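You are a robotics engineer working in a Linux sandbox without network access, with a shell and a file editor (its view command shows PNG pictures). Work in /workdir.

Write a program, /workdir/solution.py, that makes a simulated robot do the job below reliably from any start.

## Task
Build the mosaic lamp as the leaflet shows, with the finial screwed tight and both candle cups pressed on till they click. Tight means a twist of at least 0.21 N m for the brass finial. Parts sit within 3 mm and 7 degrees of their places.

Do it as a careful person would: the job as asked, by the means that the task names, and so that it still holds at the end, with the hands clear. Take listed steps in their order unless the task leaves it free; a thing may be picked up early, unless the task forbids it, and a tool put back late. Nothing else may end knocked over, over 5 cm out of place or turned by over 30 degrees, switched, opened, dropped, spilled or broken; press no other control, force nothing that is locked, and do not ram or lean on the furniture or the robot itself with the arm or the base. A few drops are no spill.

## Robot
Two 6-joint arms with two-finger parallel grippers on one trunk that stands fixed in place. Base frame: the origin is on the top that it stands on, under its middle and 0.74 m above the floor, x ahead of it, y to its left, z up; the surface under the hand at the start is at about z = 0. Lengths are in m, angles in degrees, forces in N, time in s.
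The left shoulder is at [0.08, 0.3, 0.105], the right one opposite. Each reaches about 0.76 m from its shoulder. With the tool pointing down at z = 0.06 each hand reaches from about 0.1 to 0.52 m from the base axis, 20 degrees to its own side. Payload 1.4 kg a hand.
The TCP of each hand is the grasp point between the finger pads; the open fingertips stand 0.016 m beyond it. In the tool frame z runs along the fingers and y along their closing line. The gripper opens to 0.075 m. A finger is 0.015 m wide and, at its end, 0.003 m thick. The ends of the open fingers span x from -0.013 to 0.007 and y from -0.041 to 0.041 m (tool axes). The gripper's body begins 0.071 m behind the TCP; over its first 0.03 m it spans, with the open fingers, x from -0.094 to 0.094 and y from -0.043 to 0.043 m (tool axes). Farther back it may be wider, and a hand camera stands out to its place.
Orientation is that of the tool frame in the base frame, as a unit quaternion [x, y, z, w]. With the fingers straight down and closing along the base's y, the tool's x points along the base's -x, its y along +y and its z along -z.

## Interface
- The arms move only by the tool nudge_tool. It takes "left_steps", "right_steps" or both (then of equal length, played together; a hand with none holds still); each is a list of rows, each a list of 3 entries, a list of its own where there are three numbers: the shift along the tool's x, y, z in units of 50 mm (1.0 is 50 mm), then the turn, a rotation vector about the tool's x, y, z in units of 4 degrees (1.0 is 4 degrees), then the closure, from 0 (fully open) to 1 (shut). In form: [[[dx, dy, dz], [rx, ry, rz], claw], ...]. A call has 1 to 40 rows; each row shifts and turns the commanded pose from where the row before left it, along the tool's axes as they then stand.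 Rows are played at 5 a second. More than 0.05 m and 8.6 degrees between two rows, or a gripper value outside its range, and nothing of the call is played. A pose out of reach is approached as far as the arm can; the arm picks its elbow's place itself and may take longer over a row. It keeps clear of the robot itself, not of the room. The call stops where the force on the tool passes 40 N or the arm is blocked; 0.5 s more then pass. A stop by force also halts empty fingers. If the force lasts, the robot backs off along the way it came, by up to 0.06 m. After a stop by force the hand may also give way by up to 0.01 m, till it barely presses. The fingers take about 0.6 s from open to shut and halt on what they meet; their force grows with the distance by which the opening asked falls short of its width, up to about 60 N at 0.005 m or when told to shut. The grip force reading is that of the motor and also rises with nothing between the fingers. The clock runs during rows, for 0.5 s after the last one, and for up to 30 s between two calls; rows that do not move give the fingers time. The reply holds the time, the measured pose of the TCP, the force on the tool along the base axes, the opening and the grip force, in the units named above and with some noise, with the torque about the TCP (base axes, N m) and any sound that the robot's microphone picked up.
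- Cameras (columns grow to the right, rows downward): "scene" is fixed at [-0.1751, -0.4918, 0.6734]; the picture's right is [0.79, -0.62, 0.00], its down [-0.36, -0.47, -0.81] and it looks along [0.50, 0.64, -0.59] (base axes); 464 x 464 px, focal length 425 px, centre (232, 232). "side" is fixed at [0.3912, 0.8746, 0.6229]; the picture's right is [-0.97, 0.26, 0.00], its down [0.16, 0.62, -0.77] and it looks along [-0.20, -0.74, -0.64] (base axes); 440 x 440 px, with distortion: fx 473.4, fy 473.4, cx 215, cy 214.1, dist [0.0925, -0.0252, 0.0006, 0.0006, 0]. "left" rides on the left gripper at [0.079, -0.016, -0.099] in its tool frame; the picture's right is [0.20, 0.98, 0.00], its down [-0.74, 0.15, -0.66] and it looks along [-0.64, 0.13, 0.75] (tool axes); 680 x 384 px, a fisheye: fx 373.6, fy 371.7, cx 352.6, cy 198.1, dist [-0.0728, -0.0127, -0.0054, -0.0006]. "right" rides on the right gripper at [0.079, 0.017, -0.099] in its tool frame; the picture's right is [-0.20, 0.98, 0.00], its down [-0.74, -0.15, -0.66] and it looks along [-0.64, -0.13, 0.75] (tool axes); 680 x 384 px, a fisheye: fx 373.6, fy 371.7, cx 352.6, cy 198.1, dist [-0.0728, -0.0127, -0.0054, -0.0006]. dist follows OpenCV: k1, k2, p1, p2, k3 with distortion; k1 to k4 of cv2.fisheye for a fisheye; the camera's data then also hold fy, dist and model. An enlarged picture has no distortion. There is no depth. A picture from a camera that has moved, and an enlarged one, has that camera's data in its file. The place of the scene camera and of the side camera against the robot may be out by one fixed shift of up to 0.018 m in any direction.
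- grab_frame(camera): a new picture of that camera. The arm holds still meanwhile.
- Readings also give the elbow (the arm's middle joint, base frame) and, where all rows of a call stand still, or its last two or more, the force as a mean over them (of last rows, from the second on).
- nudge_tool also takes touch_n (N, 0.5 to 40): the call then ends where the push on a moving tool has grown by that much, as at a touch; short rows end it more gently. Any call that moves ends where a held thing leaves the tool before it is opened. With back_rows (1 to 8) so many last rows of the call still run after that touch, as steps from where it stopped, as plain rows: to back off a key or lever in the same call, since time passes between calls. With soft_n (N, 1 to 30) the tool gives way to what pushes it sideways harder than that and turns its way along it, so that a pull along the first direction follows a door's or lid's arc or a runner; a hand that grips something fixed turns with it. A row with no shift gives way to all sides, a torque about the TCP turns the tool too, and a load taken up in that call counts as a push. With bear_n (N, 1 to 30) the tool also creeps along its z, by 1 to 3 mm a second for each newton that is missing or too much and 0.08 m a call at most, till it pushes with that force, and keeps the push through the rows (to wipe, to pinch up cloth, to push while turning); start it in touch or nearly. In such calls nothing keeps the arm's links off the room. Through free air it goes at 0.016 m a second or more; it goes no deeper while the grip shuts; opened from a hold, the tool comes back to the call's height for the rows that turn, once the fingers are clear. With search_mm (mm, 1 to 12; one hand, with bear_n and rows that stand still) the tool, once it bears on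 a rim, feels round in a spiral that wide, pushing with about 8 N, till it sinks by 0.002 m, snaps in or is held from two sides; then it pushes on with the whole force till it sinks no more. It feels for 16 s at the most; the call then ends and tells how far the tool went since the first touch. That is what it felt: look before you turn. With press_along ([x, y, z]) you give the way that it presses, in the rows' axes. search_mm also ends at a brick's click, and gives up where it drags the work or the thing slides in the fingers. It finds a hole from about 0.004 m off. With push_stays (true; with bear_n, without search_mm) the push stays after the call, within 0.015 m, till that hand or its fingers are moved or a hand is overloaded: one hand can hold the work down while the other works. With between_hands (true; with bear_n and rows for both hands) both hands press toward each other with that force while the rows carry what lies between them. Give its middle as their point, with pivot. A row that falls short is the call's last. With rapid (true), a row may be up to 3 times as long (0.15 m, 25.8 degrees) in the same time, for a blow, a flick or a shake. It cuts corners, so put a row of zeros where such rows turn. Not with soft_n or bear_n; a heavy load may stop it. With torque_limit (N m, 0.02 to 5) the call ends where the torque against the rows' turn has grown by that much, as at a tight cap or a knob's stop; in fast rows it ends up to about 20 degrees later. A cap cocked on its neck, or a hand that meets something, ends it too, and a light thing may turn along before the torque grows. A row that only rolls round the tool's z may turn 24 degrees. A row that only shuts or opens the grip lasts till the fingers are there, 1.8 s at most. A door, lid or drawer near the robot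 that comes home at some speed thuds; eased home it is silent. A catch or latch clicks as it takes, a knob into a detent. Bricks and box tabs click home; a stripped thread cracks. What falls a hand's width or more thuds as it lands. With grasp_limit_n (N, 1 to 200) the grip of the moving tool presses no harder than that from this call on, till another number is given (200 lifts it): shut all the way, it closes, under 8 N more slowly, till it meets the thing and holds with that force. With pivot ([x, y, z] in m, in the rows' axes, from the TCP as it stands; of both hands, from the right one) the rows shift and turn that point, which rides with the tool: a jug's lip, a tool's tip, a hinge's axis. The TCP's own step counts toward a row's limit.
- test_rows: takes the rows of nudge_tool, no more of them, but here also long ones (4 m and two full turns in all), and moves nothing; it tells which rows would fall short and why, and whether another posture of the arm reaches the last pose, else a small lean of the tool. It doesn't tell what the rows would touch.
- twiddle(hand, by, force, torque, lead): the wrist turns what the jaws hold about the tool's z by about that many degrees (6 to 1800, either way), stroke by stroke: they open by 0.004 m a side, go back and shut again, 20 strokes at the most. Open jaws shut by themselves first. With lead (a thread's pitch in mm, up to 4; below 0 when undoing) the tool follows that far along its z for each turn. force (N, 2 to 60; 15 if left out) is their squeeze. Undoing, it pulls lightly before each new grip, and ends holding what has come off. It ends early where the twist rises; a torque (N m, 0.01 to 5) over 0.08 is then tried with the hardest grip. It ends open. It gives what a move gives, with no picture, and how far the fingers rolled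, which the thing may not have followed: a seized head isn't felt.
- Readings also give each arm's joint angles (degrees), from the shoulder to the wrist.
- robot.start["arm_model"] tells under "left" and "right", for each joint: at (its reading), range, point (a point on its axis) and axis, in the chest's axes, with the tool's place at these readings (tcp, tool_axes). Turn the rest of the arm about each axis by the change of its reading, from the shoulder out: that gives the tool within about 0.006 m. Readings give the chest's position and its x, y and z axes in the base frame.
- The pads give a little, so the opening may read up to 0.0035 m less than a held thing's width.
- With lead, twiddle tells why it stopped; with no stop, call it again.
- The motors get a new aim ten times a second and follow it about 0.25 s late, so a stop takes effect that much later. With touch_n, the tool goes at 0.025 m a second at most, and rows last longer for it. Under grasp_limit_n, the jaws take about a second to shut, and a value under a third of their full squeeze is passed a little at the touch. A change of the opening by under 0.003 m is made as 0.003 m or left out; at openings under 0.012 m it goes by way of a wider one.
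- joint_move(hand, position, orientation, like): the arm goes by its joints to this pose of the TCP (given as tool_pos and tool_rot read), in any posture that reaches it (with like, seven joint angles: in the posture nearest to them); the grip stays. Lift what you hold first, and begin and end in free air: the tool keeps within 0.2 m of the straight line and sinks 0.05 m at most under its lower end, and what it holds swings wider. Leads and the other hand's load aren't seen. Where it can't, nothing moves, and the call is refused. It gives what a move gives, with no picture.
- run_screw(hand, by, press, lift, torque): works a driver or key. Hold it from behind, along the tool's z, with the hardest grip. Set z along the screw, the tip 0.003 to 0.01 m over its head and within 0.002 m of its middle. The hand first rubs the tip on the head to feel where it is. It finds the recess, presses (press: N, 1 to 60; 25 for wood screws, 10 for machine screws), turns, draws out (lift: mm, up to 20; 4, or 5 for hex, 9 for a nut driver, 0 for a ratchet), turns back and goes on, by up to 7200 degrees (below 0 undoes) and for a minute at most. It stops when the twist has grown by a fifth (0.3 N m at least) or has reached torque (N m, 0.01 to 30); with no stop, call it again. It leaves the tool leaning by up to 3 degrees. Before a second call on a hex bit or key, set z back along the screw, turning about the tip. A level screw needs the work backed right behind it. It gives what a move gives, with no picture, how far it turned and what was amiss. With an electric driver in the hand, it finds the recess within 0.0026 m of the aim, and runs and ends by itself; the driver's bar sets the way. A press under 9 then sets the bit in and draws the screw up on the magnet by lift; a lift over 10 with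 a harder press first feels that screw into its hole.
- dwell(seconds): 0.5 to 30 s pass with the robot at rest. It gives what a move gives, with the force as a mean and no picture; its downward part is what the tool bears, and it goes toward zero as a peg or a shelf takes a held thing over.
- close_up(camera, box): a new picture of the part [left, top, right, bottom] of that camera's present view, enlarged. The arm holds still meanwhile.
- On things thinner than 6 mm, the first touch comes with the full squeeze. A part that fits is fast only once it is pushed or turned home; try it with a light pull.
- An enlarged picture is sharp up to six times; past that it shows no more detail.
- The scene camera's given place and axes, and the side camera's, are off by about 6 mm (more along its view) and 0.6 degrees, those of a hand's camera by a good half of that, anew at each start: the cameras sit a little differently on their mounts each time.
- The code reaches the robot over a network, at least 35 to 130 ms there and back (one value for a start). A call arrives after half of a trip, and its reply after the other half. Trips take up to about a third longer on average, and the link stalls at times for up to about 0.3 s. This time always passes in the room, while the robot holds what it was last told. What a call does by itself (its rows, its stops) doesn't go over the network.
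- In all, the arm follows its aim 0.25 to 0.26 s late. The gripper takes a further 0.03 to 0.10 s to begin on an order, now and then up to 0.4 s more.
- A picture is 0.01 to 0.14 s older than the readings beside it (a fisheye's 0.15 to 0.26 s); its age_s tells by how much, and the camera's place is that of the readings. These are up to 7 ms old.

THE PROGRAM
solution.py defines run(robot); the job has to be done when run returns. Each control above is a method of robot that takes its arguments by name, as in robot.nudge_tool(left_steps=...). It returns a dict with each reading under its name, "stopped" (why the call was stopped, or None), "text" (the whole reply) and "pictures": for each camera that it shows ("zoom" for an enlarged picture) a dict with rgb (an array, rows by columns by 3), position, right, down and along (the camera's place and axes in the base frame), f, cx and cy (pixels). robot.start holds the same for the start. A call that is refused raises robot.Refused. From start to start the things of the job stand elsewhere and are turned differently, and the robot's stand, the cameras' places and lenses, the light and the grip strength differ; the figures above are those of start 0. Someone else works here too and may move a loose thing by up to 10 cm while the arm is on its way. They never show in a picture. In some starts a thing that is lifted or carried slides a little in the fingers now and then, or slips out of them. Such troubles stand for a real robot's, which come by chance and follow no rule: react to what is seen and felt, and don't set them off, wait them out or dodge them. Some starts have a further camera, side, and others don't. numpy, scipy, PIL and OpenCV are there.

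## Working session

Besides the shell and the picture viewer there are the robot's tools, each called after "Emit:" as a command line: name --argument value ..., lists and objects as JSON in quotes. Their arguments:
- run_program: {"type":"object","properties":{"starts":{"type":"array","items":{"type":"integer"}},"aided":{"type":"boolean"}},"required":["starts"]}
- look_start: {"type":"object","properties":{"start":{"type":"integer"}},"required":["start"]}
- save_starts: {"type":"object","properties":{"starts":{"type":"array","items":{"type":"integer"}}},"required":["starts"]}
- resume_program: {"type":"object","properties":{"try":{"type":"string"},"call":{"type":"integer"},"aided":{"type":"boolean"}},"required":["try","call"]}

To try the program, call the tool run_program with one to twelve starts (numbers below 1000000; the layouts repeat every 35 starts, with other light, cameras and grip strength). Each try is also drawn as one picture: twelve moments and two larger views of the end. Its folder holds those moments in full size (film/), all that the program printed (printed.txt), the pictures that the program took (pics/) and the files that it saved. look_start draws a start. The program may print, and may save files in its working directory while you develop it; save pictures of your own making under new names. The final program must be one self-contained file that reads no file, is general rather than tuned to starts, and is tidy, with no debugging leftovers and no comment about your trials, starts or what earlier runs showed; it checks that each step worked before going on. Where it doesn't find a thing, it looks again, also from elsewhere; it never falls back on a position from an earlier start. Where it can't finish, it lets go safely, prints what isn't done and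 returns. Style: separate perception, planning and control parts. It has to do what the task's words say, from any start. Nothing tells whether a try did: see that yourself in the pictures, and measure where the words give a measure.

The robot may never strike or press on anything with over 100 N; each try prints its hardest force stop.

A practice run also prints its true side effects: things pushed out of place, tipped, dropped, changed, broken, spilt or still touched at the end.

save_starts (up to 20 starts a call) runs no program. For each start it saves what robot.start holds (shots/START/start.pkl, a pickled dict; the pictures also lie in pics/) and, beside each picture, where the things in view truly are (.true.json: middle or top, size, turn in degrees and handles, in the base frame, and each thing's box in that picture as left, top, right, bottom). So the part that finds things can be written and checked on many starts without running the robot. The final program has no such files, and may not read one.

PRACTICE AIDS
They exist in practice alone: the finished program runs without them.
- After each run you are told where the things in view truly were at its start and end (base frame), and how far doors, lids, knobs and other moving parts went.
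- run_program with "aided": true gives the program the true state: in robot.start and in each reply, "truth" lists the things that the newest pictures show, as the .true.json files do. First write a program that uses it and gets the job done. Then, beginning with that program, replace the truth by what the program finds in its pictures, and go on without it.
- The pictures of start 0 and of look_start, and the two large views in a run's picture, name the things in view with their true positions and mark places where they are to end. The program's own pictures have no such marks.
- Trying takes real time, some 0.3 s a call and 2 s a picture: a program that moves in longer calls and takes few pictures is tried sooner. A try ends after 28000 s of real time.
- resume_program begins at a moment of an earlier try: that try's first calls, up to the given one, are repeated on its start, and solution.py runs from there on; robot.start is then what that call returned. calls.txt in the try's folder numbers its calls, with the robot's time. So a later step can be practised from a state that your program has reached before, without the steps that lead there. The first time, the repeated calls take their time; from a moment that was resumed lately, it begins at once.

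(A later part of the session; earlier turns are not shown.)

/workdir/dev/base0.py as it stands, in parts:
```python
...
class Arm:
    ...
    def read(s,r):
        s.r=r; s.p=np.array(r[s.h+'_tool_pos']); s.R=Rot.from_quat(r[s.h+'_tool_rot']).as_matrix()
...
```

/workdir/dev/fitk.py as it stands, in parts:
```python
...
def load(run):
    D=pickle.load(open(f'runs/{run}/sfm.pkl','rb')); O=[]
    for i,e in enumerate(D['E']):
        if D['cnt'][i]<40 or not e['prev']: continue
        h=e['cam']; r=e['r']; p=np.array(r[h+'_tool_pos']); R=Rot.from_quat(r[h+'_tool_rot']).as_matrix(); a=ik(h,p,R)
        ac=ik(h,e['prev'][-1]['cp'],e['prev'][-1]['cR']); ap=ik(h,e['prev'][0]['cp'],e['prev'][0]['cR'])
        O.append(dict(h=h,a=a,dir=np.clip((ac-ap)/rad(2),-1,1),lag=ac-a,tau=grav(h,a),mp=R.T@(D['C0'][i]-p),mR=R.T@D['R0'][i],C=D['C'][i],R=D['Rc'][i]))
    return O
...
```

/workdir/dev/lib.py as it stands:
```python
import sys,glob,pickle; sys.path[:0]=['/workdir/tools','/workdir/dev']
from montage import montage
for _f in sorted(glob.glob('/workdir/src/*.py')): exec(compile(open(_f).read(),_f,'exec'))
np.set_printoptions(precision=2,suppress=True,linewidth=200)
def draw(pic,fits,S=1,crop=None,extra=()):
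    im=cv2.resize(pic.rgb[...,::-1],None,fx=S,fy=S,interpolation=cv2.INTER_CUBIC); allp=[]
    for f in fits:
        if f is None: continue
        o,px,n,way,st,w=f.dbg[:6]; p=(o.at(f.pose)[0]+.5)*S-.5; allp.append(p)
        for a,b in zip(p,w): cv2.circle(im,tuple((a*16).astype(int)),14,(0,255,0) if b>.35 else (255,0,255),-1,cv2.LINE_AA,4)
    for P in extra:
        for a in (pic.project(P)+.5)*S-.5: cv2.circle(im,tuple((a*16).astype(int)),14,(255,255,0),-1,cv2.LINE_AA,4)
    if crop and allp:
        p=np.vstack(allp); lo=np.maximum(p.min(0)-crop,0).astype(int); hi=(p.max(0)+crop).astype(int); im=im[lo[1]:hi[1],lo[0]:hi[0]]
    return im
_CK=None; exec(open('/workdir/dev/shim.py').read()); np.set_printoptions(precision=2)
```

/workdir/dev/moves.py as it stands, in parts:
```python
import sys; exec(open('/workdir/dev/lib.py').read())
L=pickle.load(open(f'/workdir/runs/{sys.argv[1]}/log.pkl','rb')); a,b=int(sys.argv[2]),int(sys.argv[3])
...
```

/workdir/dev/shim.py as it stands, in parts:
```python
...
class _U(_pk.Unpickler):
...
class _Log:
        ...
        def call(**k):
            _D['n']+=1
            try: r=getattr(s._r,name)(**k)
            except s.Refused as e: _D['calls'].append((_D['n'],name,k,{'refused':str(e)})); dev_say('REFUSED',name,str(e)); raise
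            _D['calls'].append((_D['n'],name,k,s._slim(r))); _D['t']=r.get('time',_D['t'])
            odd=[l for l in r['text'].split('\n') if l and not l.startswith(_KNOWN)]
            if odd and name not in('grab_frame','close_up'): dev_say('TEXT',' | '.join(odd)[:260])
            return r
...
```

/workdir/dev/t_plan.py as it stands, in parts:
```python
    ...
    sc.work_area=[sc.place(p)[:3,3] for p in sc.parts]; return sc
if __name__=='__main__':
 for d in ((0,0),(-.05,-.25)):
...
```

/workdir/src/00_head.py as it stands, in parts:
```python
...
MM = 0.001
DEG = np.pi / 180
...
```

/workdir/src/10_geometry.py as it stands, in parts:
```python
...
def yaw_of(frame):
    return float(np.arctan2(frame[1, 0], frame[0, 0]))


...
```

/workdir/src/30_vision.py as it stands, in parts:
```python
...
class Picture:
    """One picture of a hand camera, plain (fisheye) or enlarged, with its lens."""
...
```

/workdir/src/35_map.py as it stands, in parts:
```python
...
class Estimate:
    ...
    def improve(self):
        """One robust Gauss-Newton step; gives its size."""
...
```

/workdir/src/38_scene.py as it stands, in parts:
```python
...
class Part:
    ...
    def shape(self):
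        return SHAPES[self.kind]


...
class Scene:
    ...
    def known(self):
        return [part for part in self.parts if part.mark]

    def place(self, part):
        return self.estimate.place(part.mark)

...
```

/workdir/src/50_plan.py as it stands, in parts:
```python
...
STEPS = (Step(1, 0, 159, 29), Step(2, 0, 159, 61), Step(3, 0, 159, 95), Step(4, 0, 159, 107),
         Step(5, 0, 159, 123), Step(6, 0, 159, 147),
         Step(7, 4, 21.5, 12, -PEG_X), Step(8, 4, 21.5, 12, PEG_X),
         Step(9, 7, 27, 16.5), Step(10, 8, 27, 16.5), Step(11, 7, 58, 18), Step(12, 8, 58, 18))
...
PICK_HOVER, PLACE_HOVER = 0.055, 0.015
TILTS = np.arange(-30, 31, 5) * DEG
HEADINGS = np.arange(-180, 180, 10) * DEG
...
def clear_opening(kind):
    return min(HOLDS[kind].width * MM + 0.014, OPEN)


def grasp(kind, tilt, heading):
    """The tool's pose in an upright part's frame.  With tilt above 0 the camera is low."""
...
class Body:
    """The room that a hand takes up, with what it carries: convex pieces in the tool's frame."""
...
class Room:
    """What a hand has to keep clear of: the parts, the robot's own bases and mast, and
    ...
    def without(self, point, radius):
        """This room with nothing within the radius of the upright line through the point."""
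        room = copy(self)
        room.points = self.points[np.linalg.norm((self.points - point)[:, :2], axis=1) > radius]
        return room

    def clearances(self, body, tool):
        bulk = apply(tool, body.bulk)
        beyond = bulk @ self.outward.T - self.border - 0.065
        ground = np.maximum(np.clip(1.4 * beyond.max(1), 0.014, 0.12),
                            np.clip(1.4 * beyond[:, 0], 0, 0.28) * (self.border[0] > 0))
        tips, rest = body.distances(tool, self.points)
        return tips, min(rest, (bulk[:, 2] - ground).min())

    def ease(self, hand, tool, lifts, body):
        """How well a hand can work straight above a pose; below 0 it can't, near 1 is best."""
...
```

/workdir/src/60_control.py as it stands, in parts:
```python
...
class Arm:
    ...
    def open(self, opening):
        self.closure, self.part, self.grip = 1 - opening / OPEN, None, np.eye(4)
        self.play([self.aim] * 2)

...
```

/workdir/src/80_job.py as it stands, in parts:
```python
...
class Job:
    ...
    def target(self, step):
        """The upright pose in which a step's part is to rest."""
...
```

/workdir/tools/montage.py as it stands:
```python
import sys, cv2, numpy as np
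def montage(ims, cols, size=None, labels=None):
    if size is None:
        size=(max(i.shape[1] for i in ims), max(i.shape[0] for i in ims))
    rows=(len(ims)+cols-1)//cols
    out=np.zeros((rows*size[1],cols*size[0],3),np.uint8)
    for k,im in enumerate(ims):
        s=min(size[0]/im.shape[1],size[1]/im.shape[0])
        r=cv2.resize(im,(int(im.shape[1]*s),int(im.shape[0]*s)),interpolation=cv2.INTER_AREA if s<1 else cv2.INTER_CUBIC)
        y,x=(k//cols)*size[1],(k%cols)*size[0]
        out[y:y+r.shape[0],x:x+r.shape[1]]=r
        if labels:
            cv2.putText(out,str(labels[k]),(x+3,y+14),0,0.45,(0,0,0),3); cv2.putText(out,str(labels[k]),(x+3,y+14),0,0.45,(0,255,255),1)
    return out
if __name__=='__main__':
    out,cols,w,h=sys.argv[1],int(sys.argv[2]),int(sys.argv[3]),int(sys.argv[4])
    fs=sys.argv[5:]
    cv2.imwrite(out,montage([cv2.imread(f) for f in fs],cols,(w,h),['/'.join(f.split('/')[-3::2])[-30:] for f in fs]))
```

Emit:
run_program --starts '[9,1,3,4,5,7]' --aided true

```text
start 9: the program ran to its end; ended at 349 s after 191 calls; force stops 0; side effects: none; picture: runs/008_start9/film.png
truly, at the start (base frame, m): brass bell middle [0.335, 0.27, 0.02], turned -90.0 degrees; blue eye bead middle [0.185, 0.19, 0.021], turned -90.0 degrees; brass collar middle [0.335, 0.11, 0.01], turned -90.0 degrees; two-armed bracket middle [0.26, 0.195, 0.016], turned -90.0 degrees; red bead middle [0.185, 0.275, 0.016], turned -90.0 degrees; votive candle middle [0.258, -0.28, 0.02], turned -90.0 degrees; mosaic shade middle [0.34, -0.28, 0.039], turned -90.0 degrees; votive candle middle [0.258, -0.39, 0.02], turned -90.0 degrees; mosaic shade middle [0.34, -0.39, 0.039], turned -90.0 degrees; brass finial middle [0.185, 0.11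, 0.024], turned 90.0 degrees; candle cup middle [0.178, -0.28, 0.018], turned 90.0 degrees; candle cup middle [0.178, -0.39, 0.018], turned 90.0 degrees; yellow t-shirt middle [0.335, 0.434, 0.035], its own corners (two of the hem, then the upper outer ends) [[0.356, 0.344, 0.014], [0.369, 0.429, 0.002], [0.407, 0.504, 0.001], [0.245, 0.395, 0.004]], the middle of its top edge [0.294, 0.52, 0.004], 22% lying open; green shade tray middle [0.26, -0.335, 0.007], turned -90.0 degrees; green stem tray middle [0.26, 0.195, 0.007], turned -90.0 degrees; lamp leaflet middle [0.534, -0.093, 0.133], turned -91.0 degrees
truly, at the end (base frame, m): brass bell middle [0.284, -0.07, 0.046], turned 52.0 degrees; blue eye bead middle [0.286, -0.07, 0.079], turned -129.0 degrees; brass collar middle [0.286, -0.07, 0.102], turned -91.0 degrees; two-armed bracket middle [0.285, -0.07, 0.12], turned -84.0 degrees; red bead middle [0.284, -0.07, 0.136], turned 129.0 degrees; votive candle middle [0.258, -0.28, 0.02], turned -90.0 degrees; mosaic shade middle [0.34, -0.28, 0.039], turned -90.0 degrees; votive candle middle [0.258, -0.39, 0.02], turned -90.0 degrees; mosaic shade middle [0.34, -0.39, 0.039], turned -90.0 degrees; brass finial middle [0.185, 0.11, 0.024], turned 90.0 degrees; candle cup middle [0.178, -0.28, 0.018], turned 90.0 degrees; candle cup middle [0.178, -0.39, 0.018], turned 90.0 degrees; lamp foot middle [0.285, -0.07, 0.08], turned -90.0 degrees; green shade tray middle [0.26, -0.335, 0.007], turned -90.0 degrees; lamp leaflet middle [0.534, -0.093, 0.133], turned -91.0 degrees; orange napkin middle [0.319, -0.567, 0.018], its own corners [[0.327, -0.548, 0.001], [0.421, -0.593, 0.001], [0.231, -0.557, 0.04], [0.183, -0.553, 0.001]], 22% lying open
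[191 349s] == step 5 finial real 631 | real 631 s

start 1: the program ran to its end; ended at 293 s after 165 calls; force stops 0; side effects: none; picture: runs/008_start1/film.png
truly, at the start (base frame, m): brass bell middle [0.385, 0.52, 0.02], turned -90.0 degrees; blue eye bead middle [0.235, 0.44, 0.021], turned -90.0 degrees; brass collar middle [0.385, 0.36, 0.01], turned -90.0 degrees; two-armed bracket middle [0.31, 0.445, 0.016], turned -90.0 degrees; red bead middle [0.235, 0.525, 0.016], turned -90.0 degrees; votive candle middle [0.29, -0.034, 0.02], turned -92.0 degrees; mosaic shade middle [0.372, -0.038, 0.039], turned -92.0 degrees; votive candle middle [0.285, -0.144, 0.02], turned -92.0 degrees; mosaic shade middle [0.367, -0.148, 0.039], turned -92.0 degrees; brass finial middle [0.235, 0.36, 0.024], turned 90.0 degrees; candle cup middle [0.21, -0.031, 0.018], turned 88.0 degrees; candle cup middle [0.206, -0.141, 0.018], turned 88.0 degrees; orange napkin middle [0.369, -0.317, 0.018], its own corners [[0.377, -0.298, 0.001], [0.471, -0.343, 0.001], [0.281, -0.307, 0.04], [0.233, -0.303, 0.001]], 22% lying open; lamp foot middle [0.335, 0.18, 0.08], turned -90.0 degrees; lamp leaflet middle [0.57, 0.205, 0.133], turned -86.0 degrees; green stem tray middle [0.31, 0.445, 0.007], turned -90.0 degrees
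truly, at the end (base frame, m): brass bell middle [0.334, 0.18, 0.046], turned 100.0 degrees; blue eye bead middle [0.336, 0.18, 0.079], turned 95.0 degrees; brass collar middle [0.335, 0.18, 0.102], turned -119.0 degrees; two-armed bracket middle [0.335, 0.18, 0.12], turned 91.0 degrees; red bead middle [0.235, 0.525, 0.016], turned -90.0 degrees; votive candle middle [0.29, -0.034, 0.02], turned -92.0 degrees; mosaic shade middle [0.372, -0.038, 0.039], turned -92.0 degrees; votive candle middle [0.285, -0.144, 0.02], turned -92.0 degrees; mosaic shade middle [0.367, -0.148, 0.039], turned -92.0 degrees; brass finial middle [0.235, 0.36, 0.024], turned 90.0 degrees; candle cup middle [0.21, -0.031, 0.018], turned 88.0 degrees; candle cup middle [0.206, -0.141, 0.018], turned 88.0 degrees; lamp foot middle [0.335, 0.18, 0.08], turned -90.0 degrees; lamp leaflet middle [0.57, 0.205, 0.133], turned -86.0 degrees; orange napkin middle [0.369, -0.317, 0.018], its own corners [[0.377, -0.298, 0.001], [0.471, -0.343, 0.001], [0.281, -0.307, 0.04], [0.233, -0.303, 0.001]], 22% lying open; green stem tray middle [0.31, 0.445, 0.007], turned -90.0 degrees
m, plan = self.pick(step)
                ~~~~~~~~~^^^^^^
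  File "solution.py", line 1339, in pick
    plan = self.plan(step)
  File "solution.py", line 1332, in plan
    raise Trouble(f"no hand can bring the {part.kind} to its place")
<run_path>.Trouble: no hand can bring the red bead to its place
 | real 542 s

start 3: the program ran to its end; ended at 354 s after 189 calls; force stops 0; side effects: none; picture: runs/008_start3/film.png
truly, at the start (base frame, m): brass bell middle [0.335, 0.27, 0.02], turned -90.0 degrees; blue eye bead middle [0.185, 0.19, 0.021], turned -90.0 degrees; brass collar middle [0.335, 0.11, 0.01], turned -90.0 degrees; two-armed bracket middle [0.26, 0.195, 0.016], turned -90.0 degrees; red bead middle [0.185, 0.275, 0.016], turned -90.0 degrees; votive candle middle [0.272, -0.281, 0.02], turned 46.0 degrees; mosaic shade middle [0.34, -0.28, 0.039], turned -90.0 degrees; votive candle middle [0.239, -0.393, 0.02], turned -175.0 degrees; mosaic shade middle [0.34, -0.39, 0.039], turned -90.0 degrees; brass finial middle [0.185, 0.11, 0.024], turned 90.0 degrees; candle cup middle [0.178, -0.28, 0.018], turned 90.0 degrees; candle cup middle [0.178, -0.39, 0.018], turned 90.0 degrees; yellow t-shirt middle [0.335, 0.434, 0.035], its own corners (two of the hem, then the upper outer ends) [[0.356, 0.344, 0.014], [0.369, 0.429, 0.002], [0.407, 0.504, 0.001], [0.245, 0.395, 0.004]], the middle of its top edge [0.294, 0.52, 0.004], 22% lying open; green shade tray middle [0.26, -0.335, 0.007], turned -90.0 degrees; green stem tray middle [0.26, 0.195, 0.007], turned -90.0 degrees; lamp leaflet middle [0.526, -0.119, 0.133], turned -91.0 degrees
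truly, at the end (base frame, m): brass bell middle [0.284, -0.071, 0.046], turned 87.0 degrees; blue eye bead middle [0.285, -0.07, 0.079], turned 114.0 degrees; brass collar middle [0.286, -0.07, 0.102], turned -67.0 degrees; two-armed bracket middle [0.285, -0.07, 0.12], turned -87.0 degrees; red bead middle [0.284, -0.07, 0.136], turned 53.0 degrees; votive candle middle [0.272, -0.281, 0.02], turned 46.0 degrees; mosaic shade middle [0.34, -0.28, 0.039], turned -90.0 degrees; votive candle middle [0.239, -0.393, 0.02], turned -175.0 degrees; mosaic shade middle [0.34, -0.39, 0.039], turned -90.0 degrees; brass finial middle [0.185, 0.11, 0.024], turned 90.0 degrees; candle cup middle [0.178, -0.28, 0.018], turned 90.0 degrees; candle cup middle [0.178, -0.39, 0.018], turned 90.0 degrees; lamp foot middle [0.285, -0.07, 0.08], turned -90.0 degrees; green shade tray middle [0.26, -0.335, 0.007], turned -90.0 degrees; lamp leaflet middle [0.526, -0.119, 0.133], turned -91.0 degrees; orange napkin middle [0.319, -0.567, 0.018], its own corners [[0.327, -0.548, 0.001], [0.421, -0.593, 0.001], [0.231, -0.557, 0.04], [0.183, -0.553, 0.001]], 22% lying open
[189 354s] == step 5 finial real 663 | real 663 s

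start 4: the program ran to its end; ended at 329 s after 165 calls; force stops 0; side effects: lamp arms is still touched; picture: runs/008_start4/film.png
truly, at the start (base frame, m): brass bell middle [0.335, 0.27, 0.02], turned -90.0 degrees; blue eye bead middle [0.185, 0.19, 0.021], turned -90.0 degrees; brass collar middle [0.335, 0.11, 0.01], turned -90.0 degrees; two-armed bracket middle [0.26, 0.195, 0.016], turned -90.0 degrees; red bead middle [0.185, 0.275, 0.016], turned -90.0 degrees; votive candle middle [0.253, -0.302, 0.02], turned 31.0 degrees; mosaic shade middle [0.329, -0.284, 0.039], turned -91.0 degrees; votive candle middle [0.245, -0.392, 0.02], turned -91.0 degrees; mosaic shade middle [0.327, -0.394, 0.039], turned -91.0 degrees; brass finial middle [0.185, 0.11, 0.024], turned 90.0 degrees; candle cup middle [0.167, -0.28, 0.018], turned 89.0 degrees; candle cup middle [0.165, -0.39, 0.018], turned 89.0 degrees; yellow t-shirt middle [0.335, 0.434, 0.035], its own corners (two of the hem, then the upper outer ends) [[0.356, 0.344, 0.014], [0.369, 0.429, 0.002], [0.407, 0.504, 0.001], [0.245, 0.395, 0.004]], the middle of its top edge [0.294, 0.52, 0.004], 22% lying open; green shade tray middle [0.248, -0.337, 0.007], turned -91.0 degrees; green stem tray middle [0.26, 0.195, 0.007], turned -90.0 degrees; lamp leaflet middle [0.51, -0.085, 0.133], turned -93.0 degrees
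truly, at the end (base frame, m): brass bell middle [0.284, -0.07, 0.046], turned 74.0 degrees; blue eye bead middle [0.285, -0.07, 0.079], turned -105.0 degrees; brass collar middle [0.285, -0.071, 0.102], turned -65.0 degrees; two-armed bracket middle [0.285, -0.07, 0.131], turned -47.0 degrees; red bead middle [0.185, 0.275, 0.016], turned -90.0 degrees; votive candle middle [0.253, -0.302, 0.02], turned 31.0 degrees; mosaic shade middle [0.329, -0.284, 0.039], turned -91.0 degrees; votive candle middle [0.245, -0.392, 0.02], turned -91.0 degrees; mosaic shade middle [0.327, -0.394, 0.039], turned -91.0 degrees; brass finial middle [0.185, 0.11, 0.024], turned 90.0 degrees; candle cup middle [0.167, -0.28, 0.018], turned 89.0 degrees; candle cup middle [0.165, -0.39, 0.018], turned 89.0 degrees; lamp foot middle [0.285, -0.07, 0.08], turned -90.0 degrees; lamp leaflet middle [0.51, -0.085, 0.133], turned -93.0 degrees; green shade tray middle [0.248, -0.337, 0.007], turned -91.0 degrees; green stem tray middle [0.26, 0.195, 0.007], turned -90.0 degrees
 "solution.py", line 1495, in run
    else: _run(R)
          ~~~~^^^
  File "solution.py", line 1436, in run
    job.build(step)
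    ~~~~~~~~~^^^^^^
  File "solution.py", line 1427, in build
    raise Trouble(f"the {arm.part.kind} does not go down")
<run_path>.Trouble: the bracket does not go down
 | real 631 s

start 5: the program ran to its end; ended at 403 s after 201 calls; force stops 0; side effects: none; picture: runs/008_start5/film.png
truly, at the start (base frame, m): brass bell middle [0.335, 0.27, 0.02], turned -90.0 degrees; blue eye bead middle [0.185, 0.19, 0.021], turned -90.0 degrees; brass collar middle [0.335, 0.11, 0.01], turned -90.0 degrees; two-armed bracket middle [0.26, 0.195, 0.016], turned -90.0 degrees; red bead middle [0.185, 0.275, 0.016], turned -90.0 degrees; votive candle middle [0.258, -0.28, 0.02], turned -90.0 degrees; mosaic shade middle [0.34, -0.28, 0.039], turned -90.0 degrees; votive candle middle [0.258, -0.39, 0.02], turned -90.0 degrees; mosaic shade middle [0.34, -0.39, 0.039], turned -90.0 degrees; brass finial middle [0.185, 0.11, 0.024], turned 90.0 degrees; candle cup middle [0.178, -0.28, 0.018], turned 90.0 degrees; candle cup middle [0.178, -0.39, 0.018], turned 90.0 degrees; yellow t-shirt middle [0.335, 0.434, 0.035], its own corners (two of the hem, then the upper outer ends) [[0.356, 0.344, 0.014], [0.369, 0.429, 0.002], [0.407, 0.504, 0.001], [0.245, 0.395, 0.004]], the middle of its top edge [0.294, 0.52, 0.004], 22% lying open; green shade tray middle [0.26, -0.335, 0.007], turned -90.0 degrees; green stem tray middle [0.26, 0.195, 0.007], turned -90.0 degrees; lamp foot middle [0.285, -0.07, 0.08], turned -90.0 degrees
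truly, at the end (base frame, m): brass bell middle [0.284, -0.07, 0.046], turned 159.0 degrees; blue eye bead middle [0.284, -0.07, 0.079], turned 11.0 degrees; brass collar middle [0.284, -0.07, 0.102], turned -64.0 degrees; two-armed bracket middle [0.285, -0.07, 0.12], turned -85.0 degrees; red bead middle [0.284, -0.069, 0.136], turned 130.0 degrees; votive candle middle [0.258, -0.28, 0.02], turned -90.0 degrees; mosaic shade middle [0.34, -0.28, 0.039], turned -90.0 degrees; votive candle middle [0.258, -0.39, 0.02], turned -90.0 degrees; mosaic shade middle [0.34, -0.39, 0.039], turned -90.0 degrees; brass finial middle [0.185, 0.11, 0.024], turned 90.0 degrees; candle cup middle [0.178, -0.28, 0.018], turned 90.0 degrees; candle cup middle [0.178, -0.39, 0.018], turned 90.0 degrees; lamp foot middle [0.285, -0.07, 0.08], turned -90.0 degrees; green shade tray middle [0.26, -0.335, 0.007], turned -90.0 degrees; lamp leaflet middle [0.523, -0.02, 0.133], turned -94.0 degrees; orange napkin middle [0.319, -0.567, 0.018], its own corners [[0.327, -0.548, 0.001], [0.421, -0.593, 0.001], [0.231, -0.557, 0.04], [0.183, -0.553, 0.001]], 22% lying open
[201 403s] == step 5 finial real 709 | real 709 s

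start 7: the program ran to its end; ended at 133 s after 64 calls; force stops 0; side effects: none; picture: runs/008_start7/film.png
truly, at the start (base frame, m): brass bell middle [0.385, 0.52, 0.02], turned -90.0 degrees; blue eye bead middle [0.235, 0.44, 0.021], turned -90.0 degrees; brass collar middle [0.385, 0.36, 0.01], turned -90.0 degrees; two-armed bracket middle [0.31, 0.445, 0.016], turned -90.0 degrees; red bead middle [0.235, 0.525, 0.016], turned -90.0 degrees; votive candle middle [0.303, -0.038, 0.02], turned -90.0 degrees; mosaic shade middle [0.385, -0.039, 0.039], turned -90.0 degrees; votive candle middle [0.289, -0.09, 0.02], turned -177.0 degrees; mosaic shade middle [0.384, -0.149, 0.039], turned -90.0 degrees; brass finial middle [0.235, 0.36, 0.024], turned 90.0 degrees; candle cup middle [0.223, -0.038, 0.018], turned 90.0 degrees; candle cup middle [0.222, -0.148, 0.018], turned 90.0 degrees; orange napkin middle [0.369, -0.317, 0.018], its own corners [[0.377, -0.298, 0.001], [0.471, -0.343, 0.001], [0.281, -0.307, 0.04], [0.233, -0.303, 0.001]], 22% lying open; lamp foot middle [0.335, 0.18, 0.08], turned -90.0 degrees; green stem tray middle [0.31, 0.445, 0.007], turned -90.0 degrees; lamp leaflet middle [0.551, 0.152, 0.133], turned -91.0 degrees
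truly, at the end (base frame, m): brass bell middle [0.385, 0.52, 0.02], turned -90.0 degrees; blue eye bead middle [0.235, 0.44, 0.021], turned -90.0 degrees; brass collar middle [0.385, 0.36, 0.01], turned -90.0 degrees; two-armed bracket middle [0.31, 0.445, 0.016], turned -90.0 degrees; red bead middle [0.235, 0.525, 0.016], turned -90.0 degrees; votive candle middle [0.303, -0.038, 0.02], turned -90.0 degrees; mosaic shade middle [0.385, -0.039, 0.039], turned -90.0 degrees; votive candle middle [0.237, -0.095, 0.02], turned -176.0 degrees; mosaic shade middle [0.384, -0.149, 0.039], turned -90.0 degrees; brass finial middle [0.235, 0.36, 0.024], turned 90.0 degrees; candle cup middle [0.223, -0.038, 0.018], turned 90.0 degrees; candle cup middle [0.222, -0.148, 0.018], turned 90.0 degrees; yellow t-shirt middle [0.385, 0.684, 0.035], its own corners (two of the hem, then the upper outer ends) [[0.406, 0.594, 0.014], [0.419, 0.679, 0.002], [0.457, 0.754, 0.001], [0.295, 0.645, 0.004]], the middle of its top edge [0.344, 0.77, 0.004], 22% lying open; orange napkin middle [0.369, -0.317, 0.018], its own corners [[0.377, -0.298, 0.001], [0.471, -0.343, 0.001], [0.281, -0.307, 0.04], [0.233, -0.303, 0.001]], 22% lying open; green stem tray middle [0.31, 0.445, 0.007], turned -90.0 degrees; green shade tray middle [0.305, -0.093, 0.007], turned -90.0 degrees
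  arm, plan = self.pick(step)
                ~~~~~~~~~^^^^^^
  File "solution.py", line 1339, in pick
    plan = self.plan(step)
  File "solution.py", line 1332, in plan
    raise Trouble(f"no hand can bring the {part.kind} to its place")
<run_path>.Trouble: no hand can bring the bell to its place
 | real 297 s
```

```bash
cd /workdir && for s in 9 4 5; do echo "--- $s"; sed -n '/== step 3/,/== step 5/p' runs/008_start$s/say.txt | grep -v '^ ' | cut -c1-150; done; grep -h "scene" runs/008_start{7,4}/say.txt;  grep -h "found\|plan " runs/008_start*/say.txt | grep -v '^ '| cut -d']' -f2- | tr '\n' ';'
```

```text
--- 9
[138 251s] == step 3 bracket real 476
[138 251s] plan bracket left 20 0.79 0.57
[147 270s] shut 0.0281 [-0.8 -0.3 -0.7  0.   0.2 -0.1]
[151 278s] grip [-0.2 -0.  -1.3  0.2  0.  -0.2] opening 0.0281
[155 283s] above [-0.1 -0.2 -0.7  0.1  0.1  0.2]
[156 284s] lower 45.32 [-0.2 -0.  44.2 -0.  -0.1 -0. ] [ 1.6 -1.4  0. ]
[157 286s] lower 30.15 [-0.2  0.7 30.1 -0.1 -0.2 -0.1] [ 0.6 -0.9 -1.4]
[158 288s] lower 16.14 [ 0.   1.3 16.1 -0.1 -0.2 -0.1] [ 1.2 -1.  -0.1]
[159 290s] lower 2.118 [-0.3  0.6  9.7 -0.7 -0.5 -0.1] [ 0.7 -1.9  2.5]
[160 295s] felt [-0.7  0.3  8.2 -0.5 -0.5 -1.7] [ 2.6 -2.6  0.8]
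[161 300s] felt [ 0.7  0.4  4.5 -0.3 -0.1 -0.1] [ 1.7 -3.8  0.3]
[162 302s] lower -2.5 [-0.4 -0.5  0.4 -0.6 -0.4 -0.2] [-0.7  0.7  0.2]
[167 307s] placed True [-1.9 -0.3 -0.1 -0.2  0.2 -1.7]
[167 307s] == step 4 red bead real 567
[167 307s] plan red bead left 20 0.35 0.61
[175 324s] shut 0.0293 [ 0.3  0.3  0.3  0.1 -0.   0.2]
[179 333s] grip [ 0.1  0.1 -0.9 -0.3 -0.2  0.1] opening 0.0293
[183 338s] above [-0.2  0.3 -0.1 -0.1  0.1 -0.1]
[184 340s] lower 29.93 [-1.1  0.2 29.6  0.1  0.  -0.1] [ 0.7 -0.1 -0.6]
[185 342s] lower 15.61 [-1.1  0.  15.2 -0.  -0.  -0.1] [ 0.   1.6 -1.7]
[186 343s] lower 1.25 [-0.8  0.1  0.5  0.   0.1 -0.1] [ 0.6 -1.5  1.7]
[191 349s] placed True [-0.6  0.2  0.2 -0.1  0.2 -0. ]
[191 349s] == step 5 finial real 631
--- 4
[140 267s] == step 3 bracket real 524
[140 267s] plan bracket left 20 0.8 0.56
[149 287s] shut 0.0275 [-0.4  0.5  0.   0.1 -0.2  0. ]
[153 295s] grip [-0.2 -0.1  0.3  1.  -0.1  0.1] opening 0.0275
[157 300s] above [-0.3  0.2 -1.1  0.1  0.  -0. ]
[158 302s] lower 44.9 [-0.2  0.7 43.4  0.1  0.   0. ] [ 0.6 -1.4 -0.1]
[159 304s] lower 29.41 [-0.3  1.  29.1  0.1 -0.  -0.1] [ 1.3 -0.5  0.1]
[160 306s] lower 15.1 [ 0.1  0.1 15.2  0.1 -0.1 -0.1] [ 0.2  1.7 -2.5]
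[161 307s] lower 1.154 [-0.4  0.5 11.  -0.7 -0.6 -0.1] [-0.2  0.1  2.1]
[162 313s] felt [-0.2  0.4 11.1 -0.5 -0.  -0.3] [-1.1  1.3 -1.3]
[163 318s] felt [-1.   0.  11.6 -0.4  0.1 -0.6] [ 2.7 -2.5  1.4]
[164 324s] felt [-0.6  0.2 11.4 -0.5  0.2 -0.4] [ 0.1 -1.4  1.7]
[165 329s] felt [ 0.1  0.7 11.5 -0.4  0.1 -0.2] [ 0.6 -0.8  1.1]
[165 329s] EXC Traceback (most recent call last):
<run_path>.Trouble: the bracket does not go down

--- 5
[146 295s] == step 3 bracket real 551
[146 295s] plan bracket left 20 0.79 0.57
[156 317s] shut 0.0281 [-0.3  0.3 -0.7  0.1  0.2 -0.1]
[160 324s] grip [-0.4  0.  -0.4  0.   0.1 -0.2] opening 0.0281
[164 330s] above [-0.5 -0.3 -1.6  0.4  0.  -0.3]
[165 332s] lower 44.37 [ 0.   0.8 43.6 -0.1 -0.3 -0.1] [ 0.9 -1.5 -1.8]
[166 334s] lower 29.59 [-0.3  0.6 29.  -0.2 -0.4 -0.2] [ 1.9 -1.1 -0.2]
[167 336s] lower 15 [-0.5 -0.2 14.1  0.  -0.2 -0.3] [-0.4  1.2 -2.2]
[168 337s] lower 0.1133 [-0.4  0.3  8.6 -1.1 -1.  -0.2] [ 0.5 -0.9  3.1]
[169 343s] felt [ 0.4  0.9  6.6 -0.6 -0.1 -1.4] [ 1.2 -1.  -0.3]
[170 344s] lower -1.364 [-0.3  0.4  6.  -0.9 -0.6 -1.2] [ 1.6 -0.6  1.7]
[171 350s] felt [-0.2 -0.8  0.7 -0.4 -0.1  0.1] [ 1.  -1.7 -1.1]
[176 356s] placed True [0.  0.1 0.2 0.6 0.3 0. ]
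[176 356s] == step 4 red bead real 645
[176 356s] plan red bead left 20 0.64 0.63
[184 375s] shut 0.0292 [ 1.2  0.  -0.1  0.  -0.3  0.4]
[188 384s] grip [-0.4  0.2 -0.  -0.1  0.4  0. ] opening 0.0292
[192 389s] above [ 0.2 -1.1 -0.1 -0.3 -0.1  0. ]
[193 391s] lower 29.9 [-0.7  0.4 30.8 -0.4 -0.   0.1] [ 1.4 -1.7  0.8]
[194 393s] lower 16.77 [-0.8  0.1 18.7 -0.3  0.   0.1] [ 2.8 -4.2  1.8]
[195 394s] lower 4.67 [-0.3 -0.   6.4 -0.2  0.1  0.1] [ 0.9 -0.5 -0.5]
[196 396s] lower -2.5 [-0.7  0.2 -0.6 -0.2  0.1  0.1] [ 1.4 -0.5  1.4]
[201 403s] placed True [-0.3  0.8 -0.5 -0.   0.1 -0. ]
[201 403s] == step 5 finial real 709
[46 72s] scene foot:[333.4 178.7   0.2] bell:[ 226.8 -163.7    4.1] blue bead:None collar:[383.2 358.3   3.6] bracket:[308.6 443.3   4.1] red bead:[233.9 523.    3.9] finial:[234.3 358.1   4.2] cup:[222.4 -37.5   4. ] cup:None candle:[287.5 -89.2   4. ] candle:[301.7 -37.9   4.3] shade:[381.9 -38.5   3.9] shade:[ 381.2 -147.3    3.7] yaws 26.29 90.07
[47 76s] scene foot:[288.6 -68.1  -0.3] bell:[335.8 272.3   3.8] blue bead:[186.9 190.1   4.5] collar:[336.8 111.7   3.2] bracket:[261.3 196.    4.1] red bead:[185.7 275.6   4.6] finial:[187.2 110.4   3.8] cup:[ 173.  -278.5    3.9] cup:[ 170.9 -388.3    3.9] candle:[ 257.7 -300.     4.4] candle:[ 250.2 -389.2    4.5] shade:[ 331.2 -390.2    4.3] shade:[ 333.6 -282.     3.5] yaws 44.03 90.43
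 plan bell left -25 0.53 0.45; plan blue bead left -25 0.74 0.63; found [264.5 479.2   5.8]; plan blue bead left -20 0.57 0.48; plan collar left 15 0.87 0.63; plan bracket left 20 0.72 0.57; plan bell left -25 0.68 0.43; plan blue bead right -20 0.67 0.56; plan collar right 15 0.83 0.67; plan bracket right 20 0.75 0.64; plan red bead left -20 0.68 0.58; plan bell left -25 0.69 0.43; plan blue bead left -25 0.76 0.57; plan collar right 20 0.83 0.68; plan bracket left 20 0.8 0.56; plan bell left -25 0.73 0.43; found [317.9 245.9   4. ]; plan bell left -25 0.66 0.43; plan blue bead left -25 0.76 0.59; plan collar right 20 0.84 0.68; plan bracket left 20 0.79 0.57; plan red bead left 20 0.64 0.63; plan bell left -20 0.62 0.25; found [382.2 520.    5.5]; plan bell left -25 0.73 0.43; plan blue bead right -20 0.67 0.56; plan collar right 15 0.82 0.67; plan bracket left 20 0.79 0.57; plan red bead left 20 0.35 0.61;
```

```bash
cd /workdir && cat > dev/fits.py <<'E'
"""fits.py out RUN call[,call...] [RUN calls ...] : pictures with logged fits"""
import sys; exec(open('/workdir/dev/lib.py').read())
import os
def shot(run,n,L={},marks=True):
    if run not in L: L[run]=pickle.load(open(f'/workdir/runs/{run}/log.pkl','rb'))
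    f=glob.glob(f'/workdir/runs/{run}/pics/{n:03d}_*.png')[0]; im=cv2.imread(f); k=0
    for e in L[run]['ev']:
        if e[0]=='fit' and e[1]==n:
            if marks:
                for a,b in zip(e[6],e[7]): cv2.circle(im,tuple((a*16).astype(int)),14,(0,255,0) if b>.35 else (255,0,255),-1,cv2.LINE_AA,4)
            k+=1; cv2.putText(im,f'{n} {e[2]} {e[3]:.2f} {e[4]:.2f} {e[5]:.1f}',(4,16*k),0,.5,(0,0,0),3); cv2.putText(im,f'{n} {e[2]} {e[3]:.2f} {e[4]:.2f} {e[5]:.1f}',(4,16*k),0,.5,(255,255,255),1)
    return im
def sheet(ims,out,H=420,W=1700):
    ims=[cv2.resize(i,(int(i.shape[1]*H/i.shape[0]),H),interpolation=cv2.INTER_AREA) for i in ims]; rows=[[]]
    for i in ims:
        if sum(j.shape[1] for j in rows[-1])+i.shape[1]>W: rows.append([])
        rows[-1].append(i)
    rows=[np.hstack(r) for r in rows]; w=max(r.shape[1] for r in rows)
    cv2.imwrite(out,np.vstack([np.pad(r,((0,0),(0,w-r.shape[1]),(0,0))) for r in rows]))
if __name__=='__main__' and sys.argv[0].endswith('fits.py'):
    a=sys.argv[2:]; sheet([shot(r,int(n),marks=not os.environ.get('PLAIN')) for r,ns in zip(a[::2],a[1::2]) for n in ns.split(',')],sys.argv[1],int(os.environ.get('H',420)))
E
ls runs/008_start4/pics | grep png | tr '\n' ' '; ls runs/004*/pics | grep png | tr '\n' ' '; ls runs/005*/pics runs/006*/pics | grep zoom.png | tr '\n' ' '
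```

```text
000_left.png 000_right.png 000_scene.png 000_side.png 006_left.png 010_left.png 014_left.png 017_left.png 021_left.png 025_left.png 028_left.png 034_right.png 039_right.png 043_right.png 046_right.png 051_right.png 055_right.png 058_right.png 065_zoom.png 076_zoom.png 098_zoom.png 103_zoom.png 114_zoom.png 134_zoom.png 140_zoom.png 150_zoom.png 167_zoom.png 171_zoom.png 181_zoom.png 000_left.png 000_right.png 000_scene.png 000_side.png 001_left.png 004_right.png 008_scene.png 009_side.png 011_left.png 013_left.png 016_left.png 018_left.png 021_left.png 023_left.png 026_left.png 028_left.png 031_left.png 033_left.png 036_left.png 038_left.png 041_left.png 044_left.png 046_left.png 048_left.png 051_left.png 053_left.png 056_left.png 058_left.png 060_left.png 063_left.png 065_left.png 068_left.png 070_left.png 072_left.png 075_left.png 077_left.png 080_left.png 082_left.png 084_left.png 087_left.png 089_left.png 092_left.png 094_left.png 096_left.png 102_right.png 104_right.png 106_right.png 109_right.png 111_right.png 113_right.png 115_right.png 118_right.png 120_right.png 122_right.png 125_right.png 127_right.png 130_right.png 132_right.png 134_right.png 137_right.png 139_right.png 141_right.png 143_right.png 146_right.png 148_right.png 150_right.png 152_right.png 154_right.png 157_right.png 159_right.png 161_right.png 164_right.png 166_right.png 168_right.png 170_right.png 172_right.png 175_right.png 177_right.png 179_right.png 181_right.png 000_left.png 000_right.png 000_scene.png 000_side.png 001_left.png 004_right.png 008_scene.png 009_side.png 011_left.png 014_left.png 016_left.png 018_left.png 021_left.png 023_left.png 026_left.png 028_left.png 031_left.png 033_left.png 035_left.png 038_left.png 040_left.png 043_left.png 045_left.png 048_left.png 050_left.png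 053_left.png 055_left.png 057_left.png 060_left.png 062_left.png 064_left.png 067_left.png 069_left.png 071_left.png 074_left.png 076_left.png 078_left.png 081_left.png 083_left.png 085_left.png 088_left.png 090_left.png 092_left.png 095_left.png 100_right.png 102_right.png 105_right.png 107_right.png 109_right.png 111_right.png 114_right.png 116_right.png 119_right.png 121_right.png 124_right.png 126_right.png 129_right.png 131_right.png 133_right.png 135_right.png 138_right.png 140_right.png 142_right.png 144_right.png 147_right.png 149_right.png 151_right.png 153_right.png 155_right.png 158_right.png 160_right.png 162_right.png 164_right.png 166_right.png 169_right.png 171_right.png 173_right.png 175_right.png 177_right.png 180_right.png 010_zoom.png 016_zoom.png 022_zoom.png 028_zoom.png 034_zoom.png 040_zoom.png 046_zoom.png 052_zoom.png 058_zoom.png 064_zoom.png 070_zoom.png 076_zoom.png 083_zoom.png 089_zoom.png 095_zoom.png 101_zoom.png 107_zoom.png 113_zoom.png 119_zoom.png 125_zoom.png 131_zoom.png 132_zoom.png 134_zoom.png 135_zoom.png 138_zoom.png 139_zoom.png 141_zoom.png 142_zoom.png 145_zoom.png 148_zoom.png 151_zoom.png 155_zoom.png 059_zoom.png 061_zoom.png 063_zoom.png 
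```

```bash
cd /workdir && cat >> dev/lib.py <<'E'

_LOGS={}
def log_of(run):
    if run not in _LOGS:
        L=_LOGS[run]=pickle.load(open(f'/workdir/runs/{run}/log.pkl','rb')); L['C']={c[0]:c for c in L['calls']}
        ns=[c[0] for c in L['calls'] if c[1] in('grab_frame','close_up') and 'refused' not in c[3]]
        fs=sorted([f for f in glob.glob(f'/workdir/runs/{run}/pics/*.png') if '/000_' not in f],key=lambda f:int(f.split('/')[-1].split('_')[0]))
        L['pic']=dict(zip(ns,fs[-len(ns):]))
    return _LOGS[run]
def picture_of(run,n):
    L=log_of(run); c=L['C'][n]; d=dict(c[3]['pictures']['zoom' if c[1]=='close_up' else c[2]['camera']]); d['rgb']=cv2.imread(L['pic'][n])[...,::-1].copy(); p=Picture(d); p.call=n; return p
E
sed -i "s#    if run not in L: L\[run\]=.*#    L[run]=log_of(run)#; s#f=glob.glob(f'/workdir/runs/{run}/pics/{n:03d}_\*.png')\[0\]#f=L[run]['pic'][n]#" dev/fits.py
python3 - <<'E'
exec(open('/workdir/dev/lib.py').read())
for r in ('008_start4','008_start7'): print({k:v.split('_')[-1][0] for k,v in log_of(r)['pic'].items()})
E
```

```text
{5: 'l', 8: 'l', 11: 'l', 14: 'l', 17: 'l', 20: 'l', 23: 'l', 28: 'r', 32: 'r', 35: 'r', 38: 'r', 41: 'r', 44: 'r', 47: 'r', 52: 'z', 61: 'z', 80: 'z', 84: 'z', 94: 'z', 111: 'z', 116: 'z', 125: 'z', 140: 'z', 144: 'z', 153: 'z'}
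{5: 'l', 8: 'l', 11: 'l', 14: 'l', 17: 'l', 21: 'l', 24: 'l', 28: 'r', 31: 'r', 34: 'r', 37: 'r', 40: 'r', 43: 'r', 46: 'r', 50: 'z', 52: 'l', 55: 'l', 58: 'l', 61: 'l', 64: 'l'}
```

```bash
cd /workdir && python3 dev/fits.py /tmp/a.png 008_start4 52,61,80,94,111,125,140,153
```

```text
(no output)
```

View /tmp/a.png

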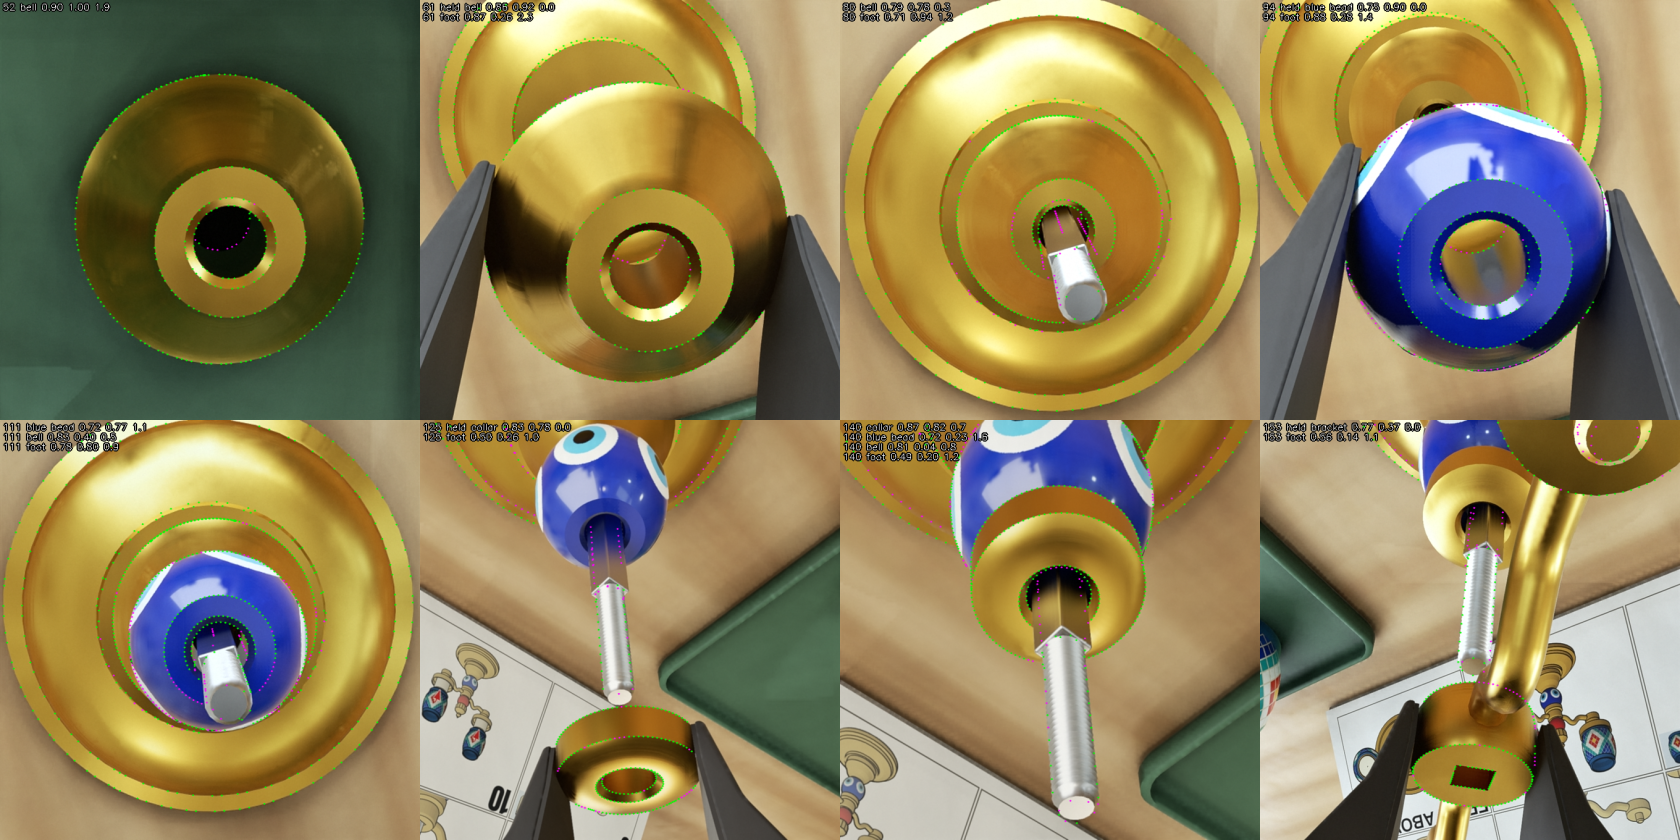

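```bash
cd /workdir && H=310 python3 dev/fits.py /tmp/a.png 008_start7 11,14,21,24,28,31 008_start3 8,11,14
```

```text
(no output)
```

View /tmp/a.png

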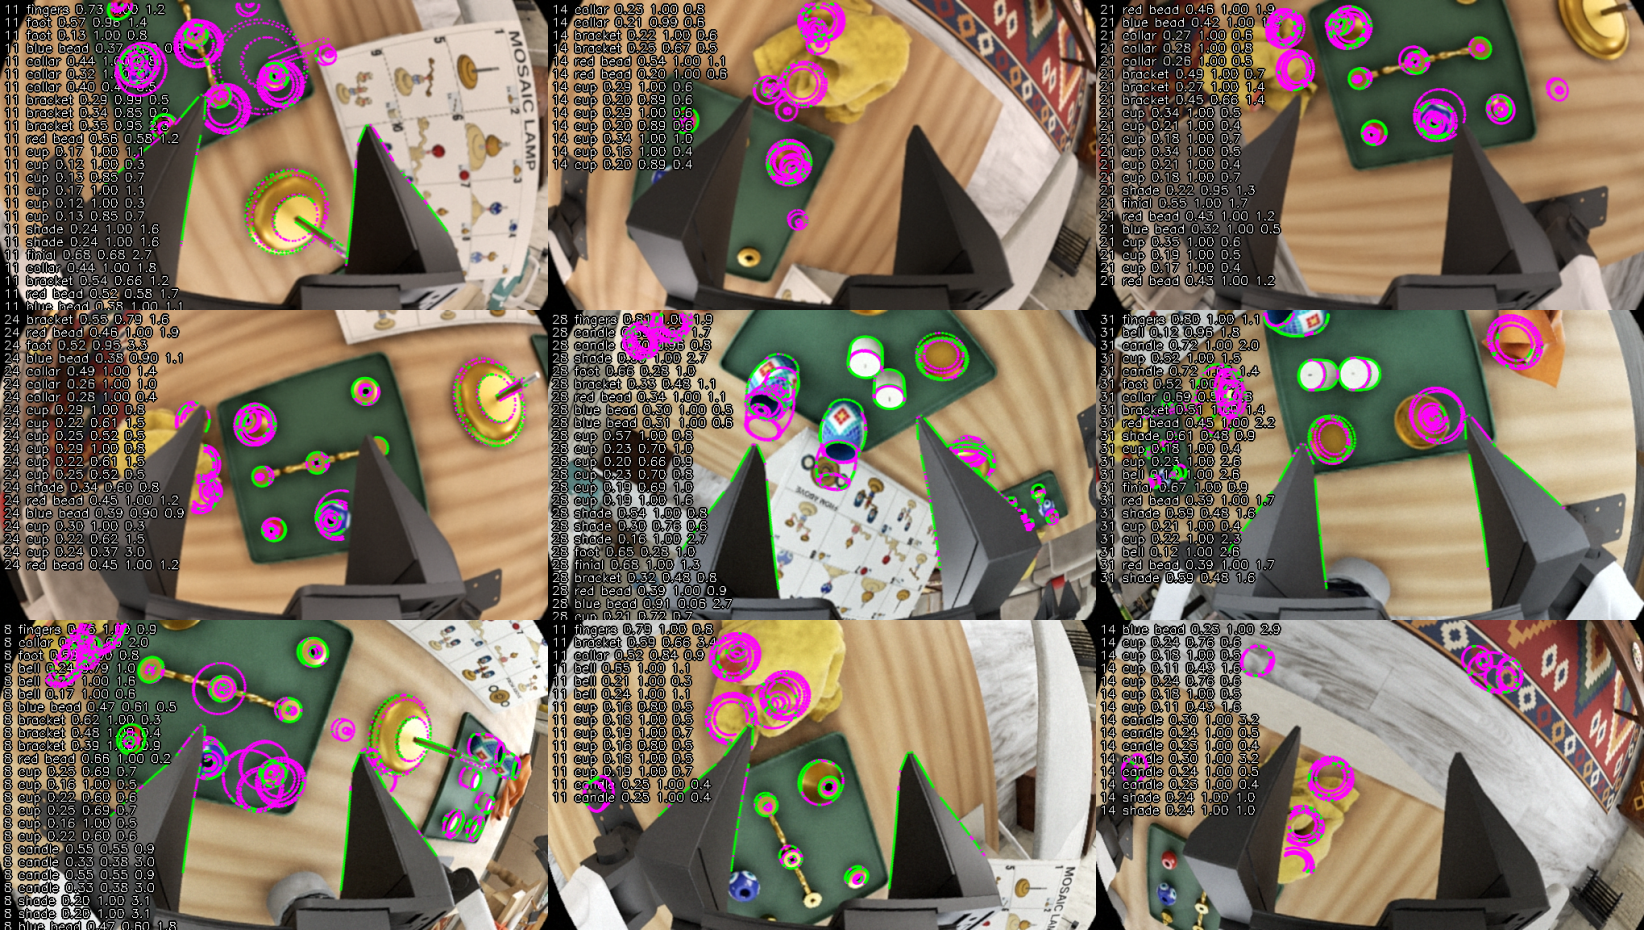

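```bash
cd /workdir && cat >> dev/lib.py <<'E'
def job_of(run,step):
    _D['robot']=None; job=_U(_io.BytesIO(log_of(run)['ck'][step][1])).load(); job.scene.estimate.improve(); return job
E
cat > /tmp/t.py <<'E'
exec(open('/workdir/dev/lib.py').read())
job=job_of('008_start1',4); sc=job.scene; st=STEPS[4]; room=Room(sc); kind='red bead'
print([(p.kind,sc.place(p)[:3,3]/MM,round(yaw_of(sc.place(p))/DEG)) for p in sc.known()][:7])
source=sc.place(sc.parts[st.part]); target=job.target(st); body=Body(clear_opening(kind)); around=room.without(source[:3,3],17*MM); rise=36*MM
for tilt in TILTS:
    gs=[grasp(kind,tilt,h) for h in HEADINGS]
    print(round(tilt/DEG),max(around.ease('left',target@g,np.linspace(rise+PLACE_HOVER,0,3),body) for g in gs),max(around.ease('left',source@g,(0,PICK_HOVER),body) for g in gs), np.max([around.clearances(body,source@g) for g in gs],0)/MM)
E
python3 /tmp/t.py
```

```text
[('foot', array([333.27, 178.53,   0.16]), 1), ('bell', array([332.87, 178.46,  29.09]), -170), ('blue bead', array([334.67, 178.04,  61.5 ]), -179), ('collar', array([333.82, 179.07,  94.9 ]), -28), ('bracket', array([334.03, 179.53, 106.71]), -89), ('red bead', array([359.51, -27.43,   4.01]), 0), ('finial', array([234.05, 358.51,   4.09]), 0)]
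-30 0.6435995264482335 -1.0 [1.26 0.57]
-25 0.6288597653824994 -1.0 [ 0.67 -0.09]
-20 0.586375377721521 -1.0 [ 0.67 -0.53]
-15 0.4821047514233318 -1.0 [1.6  0.19]
-10 0.15733754765423616 -1.0 [ 2.65 -1.27]
-5 -1.0 -1.0 [ 3.74 -1.43]
0 -1.0 -1.0 [ 1.85 -1.67]
5 -1.0 -1.0 [ 2.71 -2.54]
10 0.39224671373209047 -1.0 [ 4.34 -2.81]
15 0.6170425570757511 -1.0 [ 5.43 -3.39]
20 0.6825420419872757 -1.0 [ 6.2  -4.21]
25 0.715272741121594 -1.0 [ 6.31 -4.92]
30 0.7366021925668876 -1.0 [ 5.93 -4.19]
```

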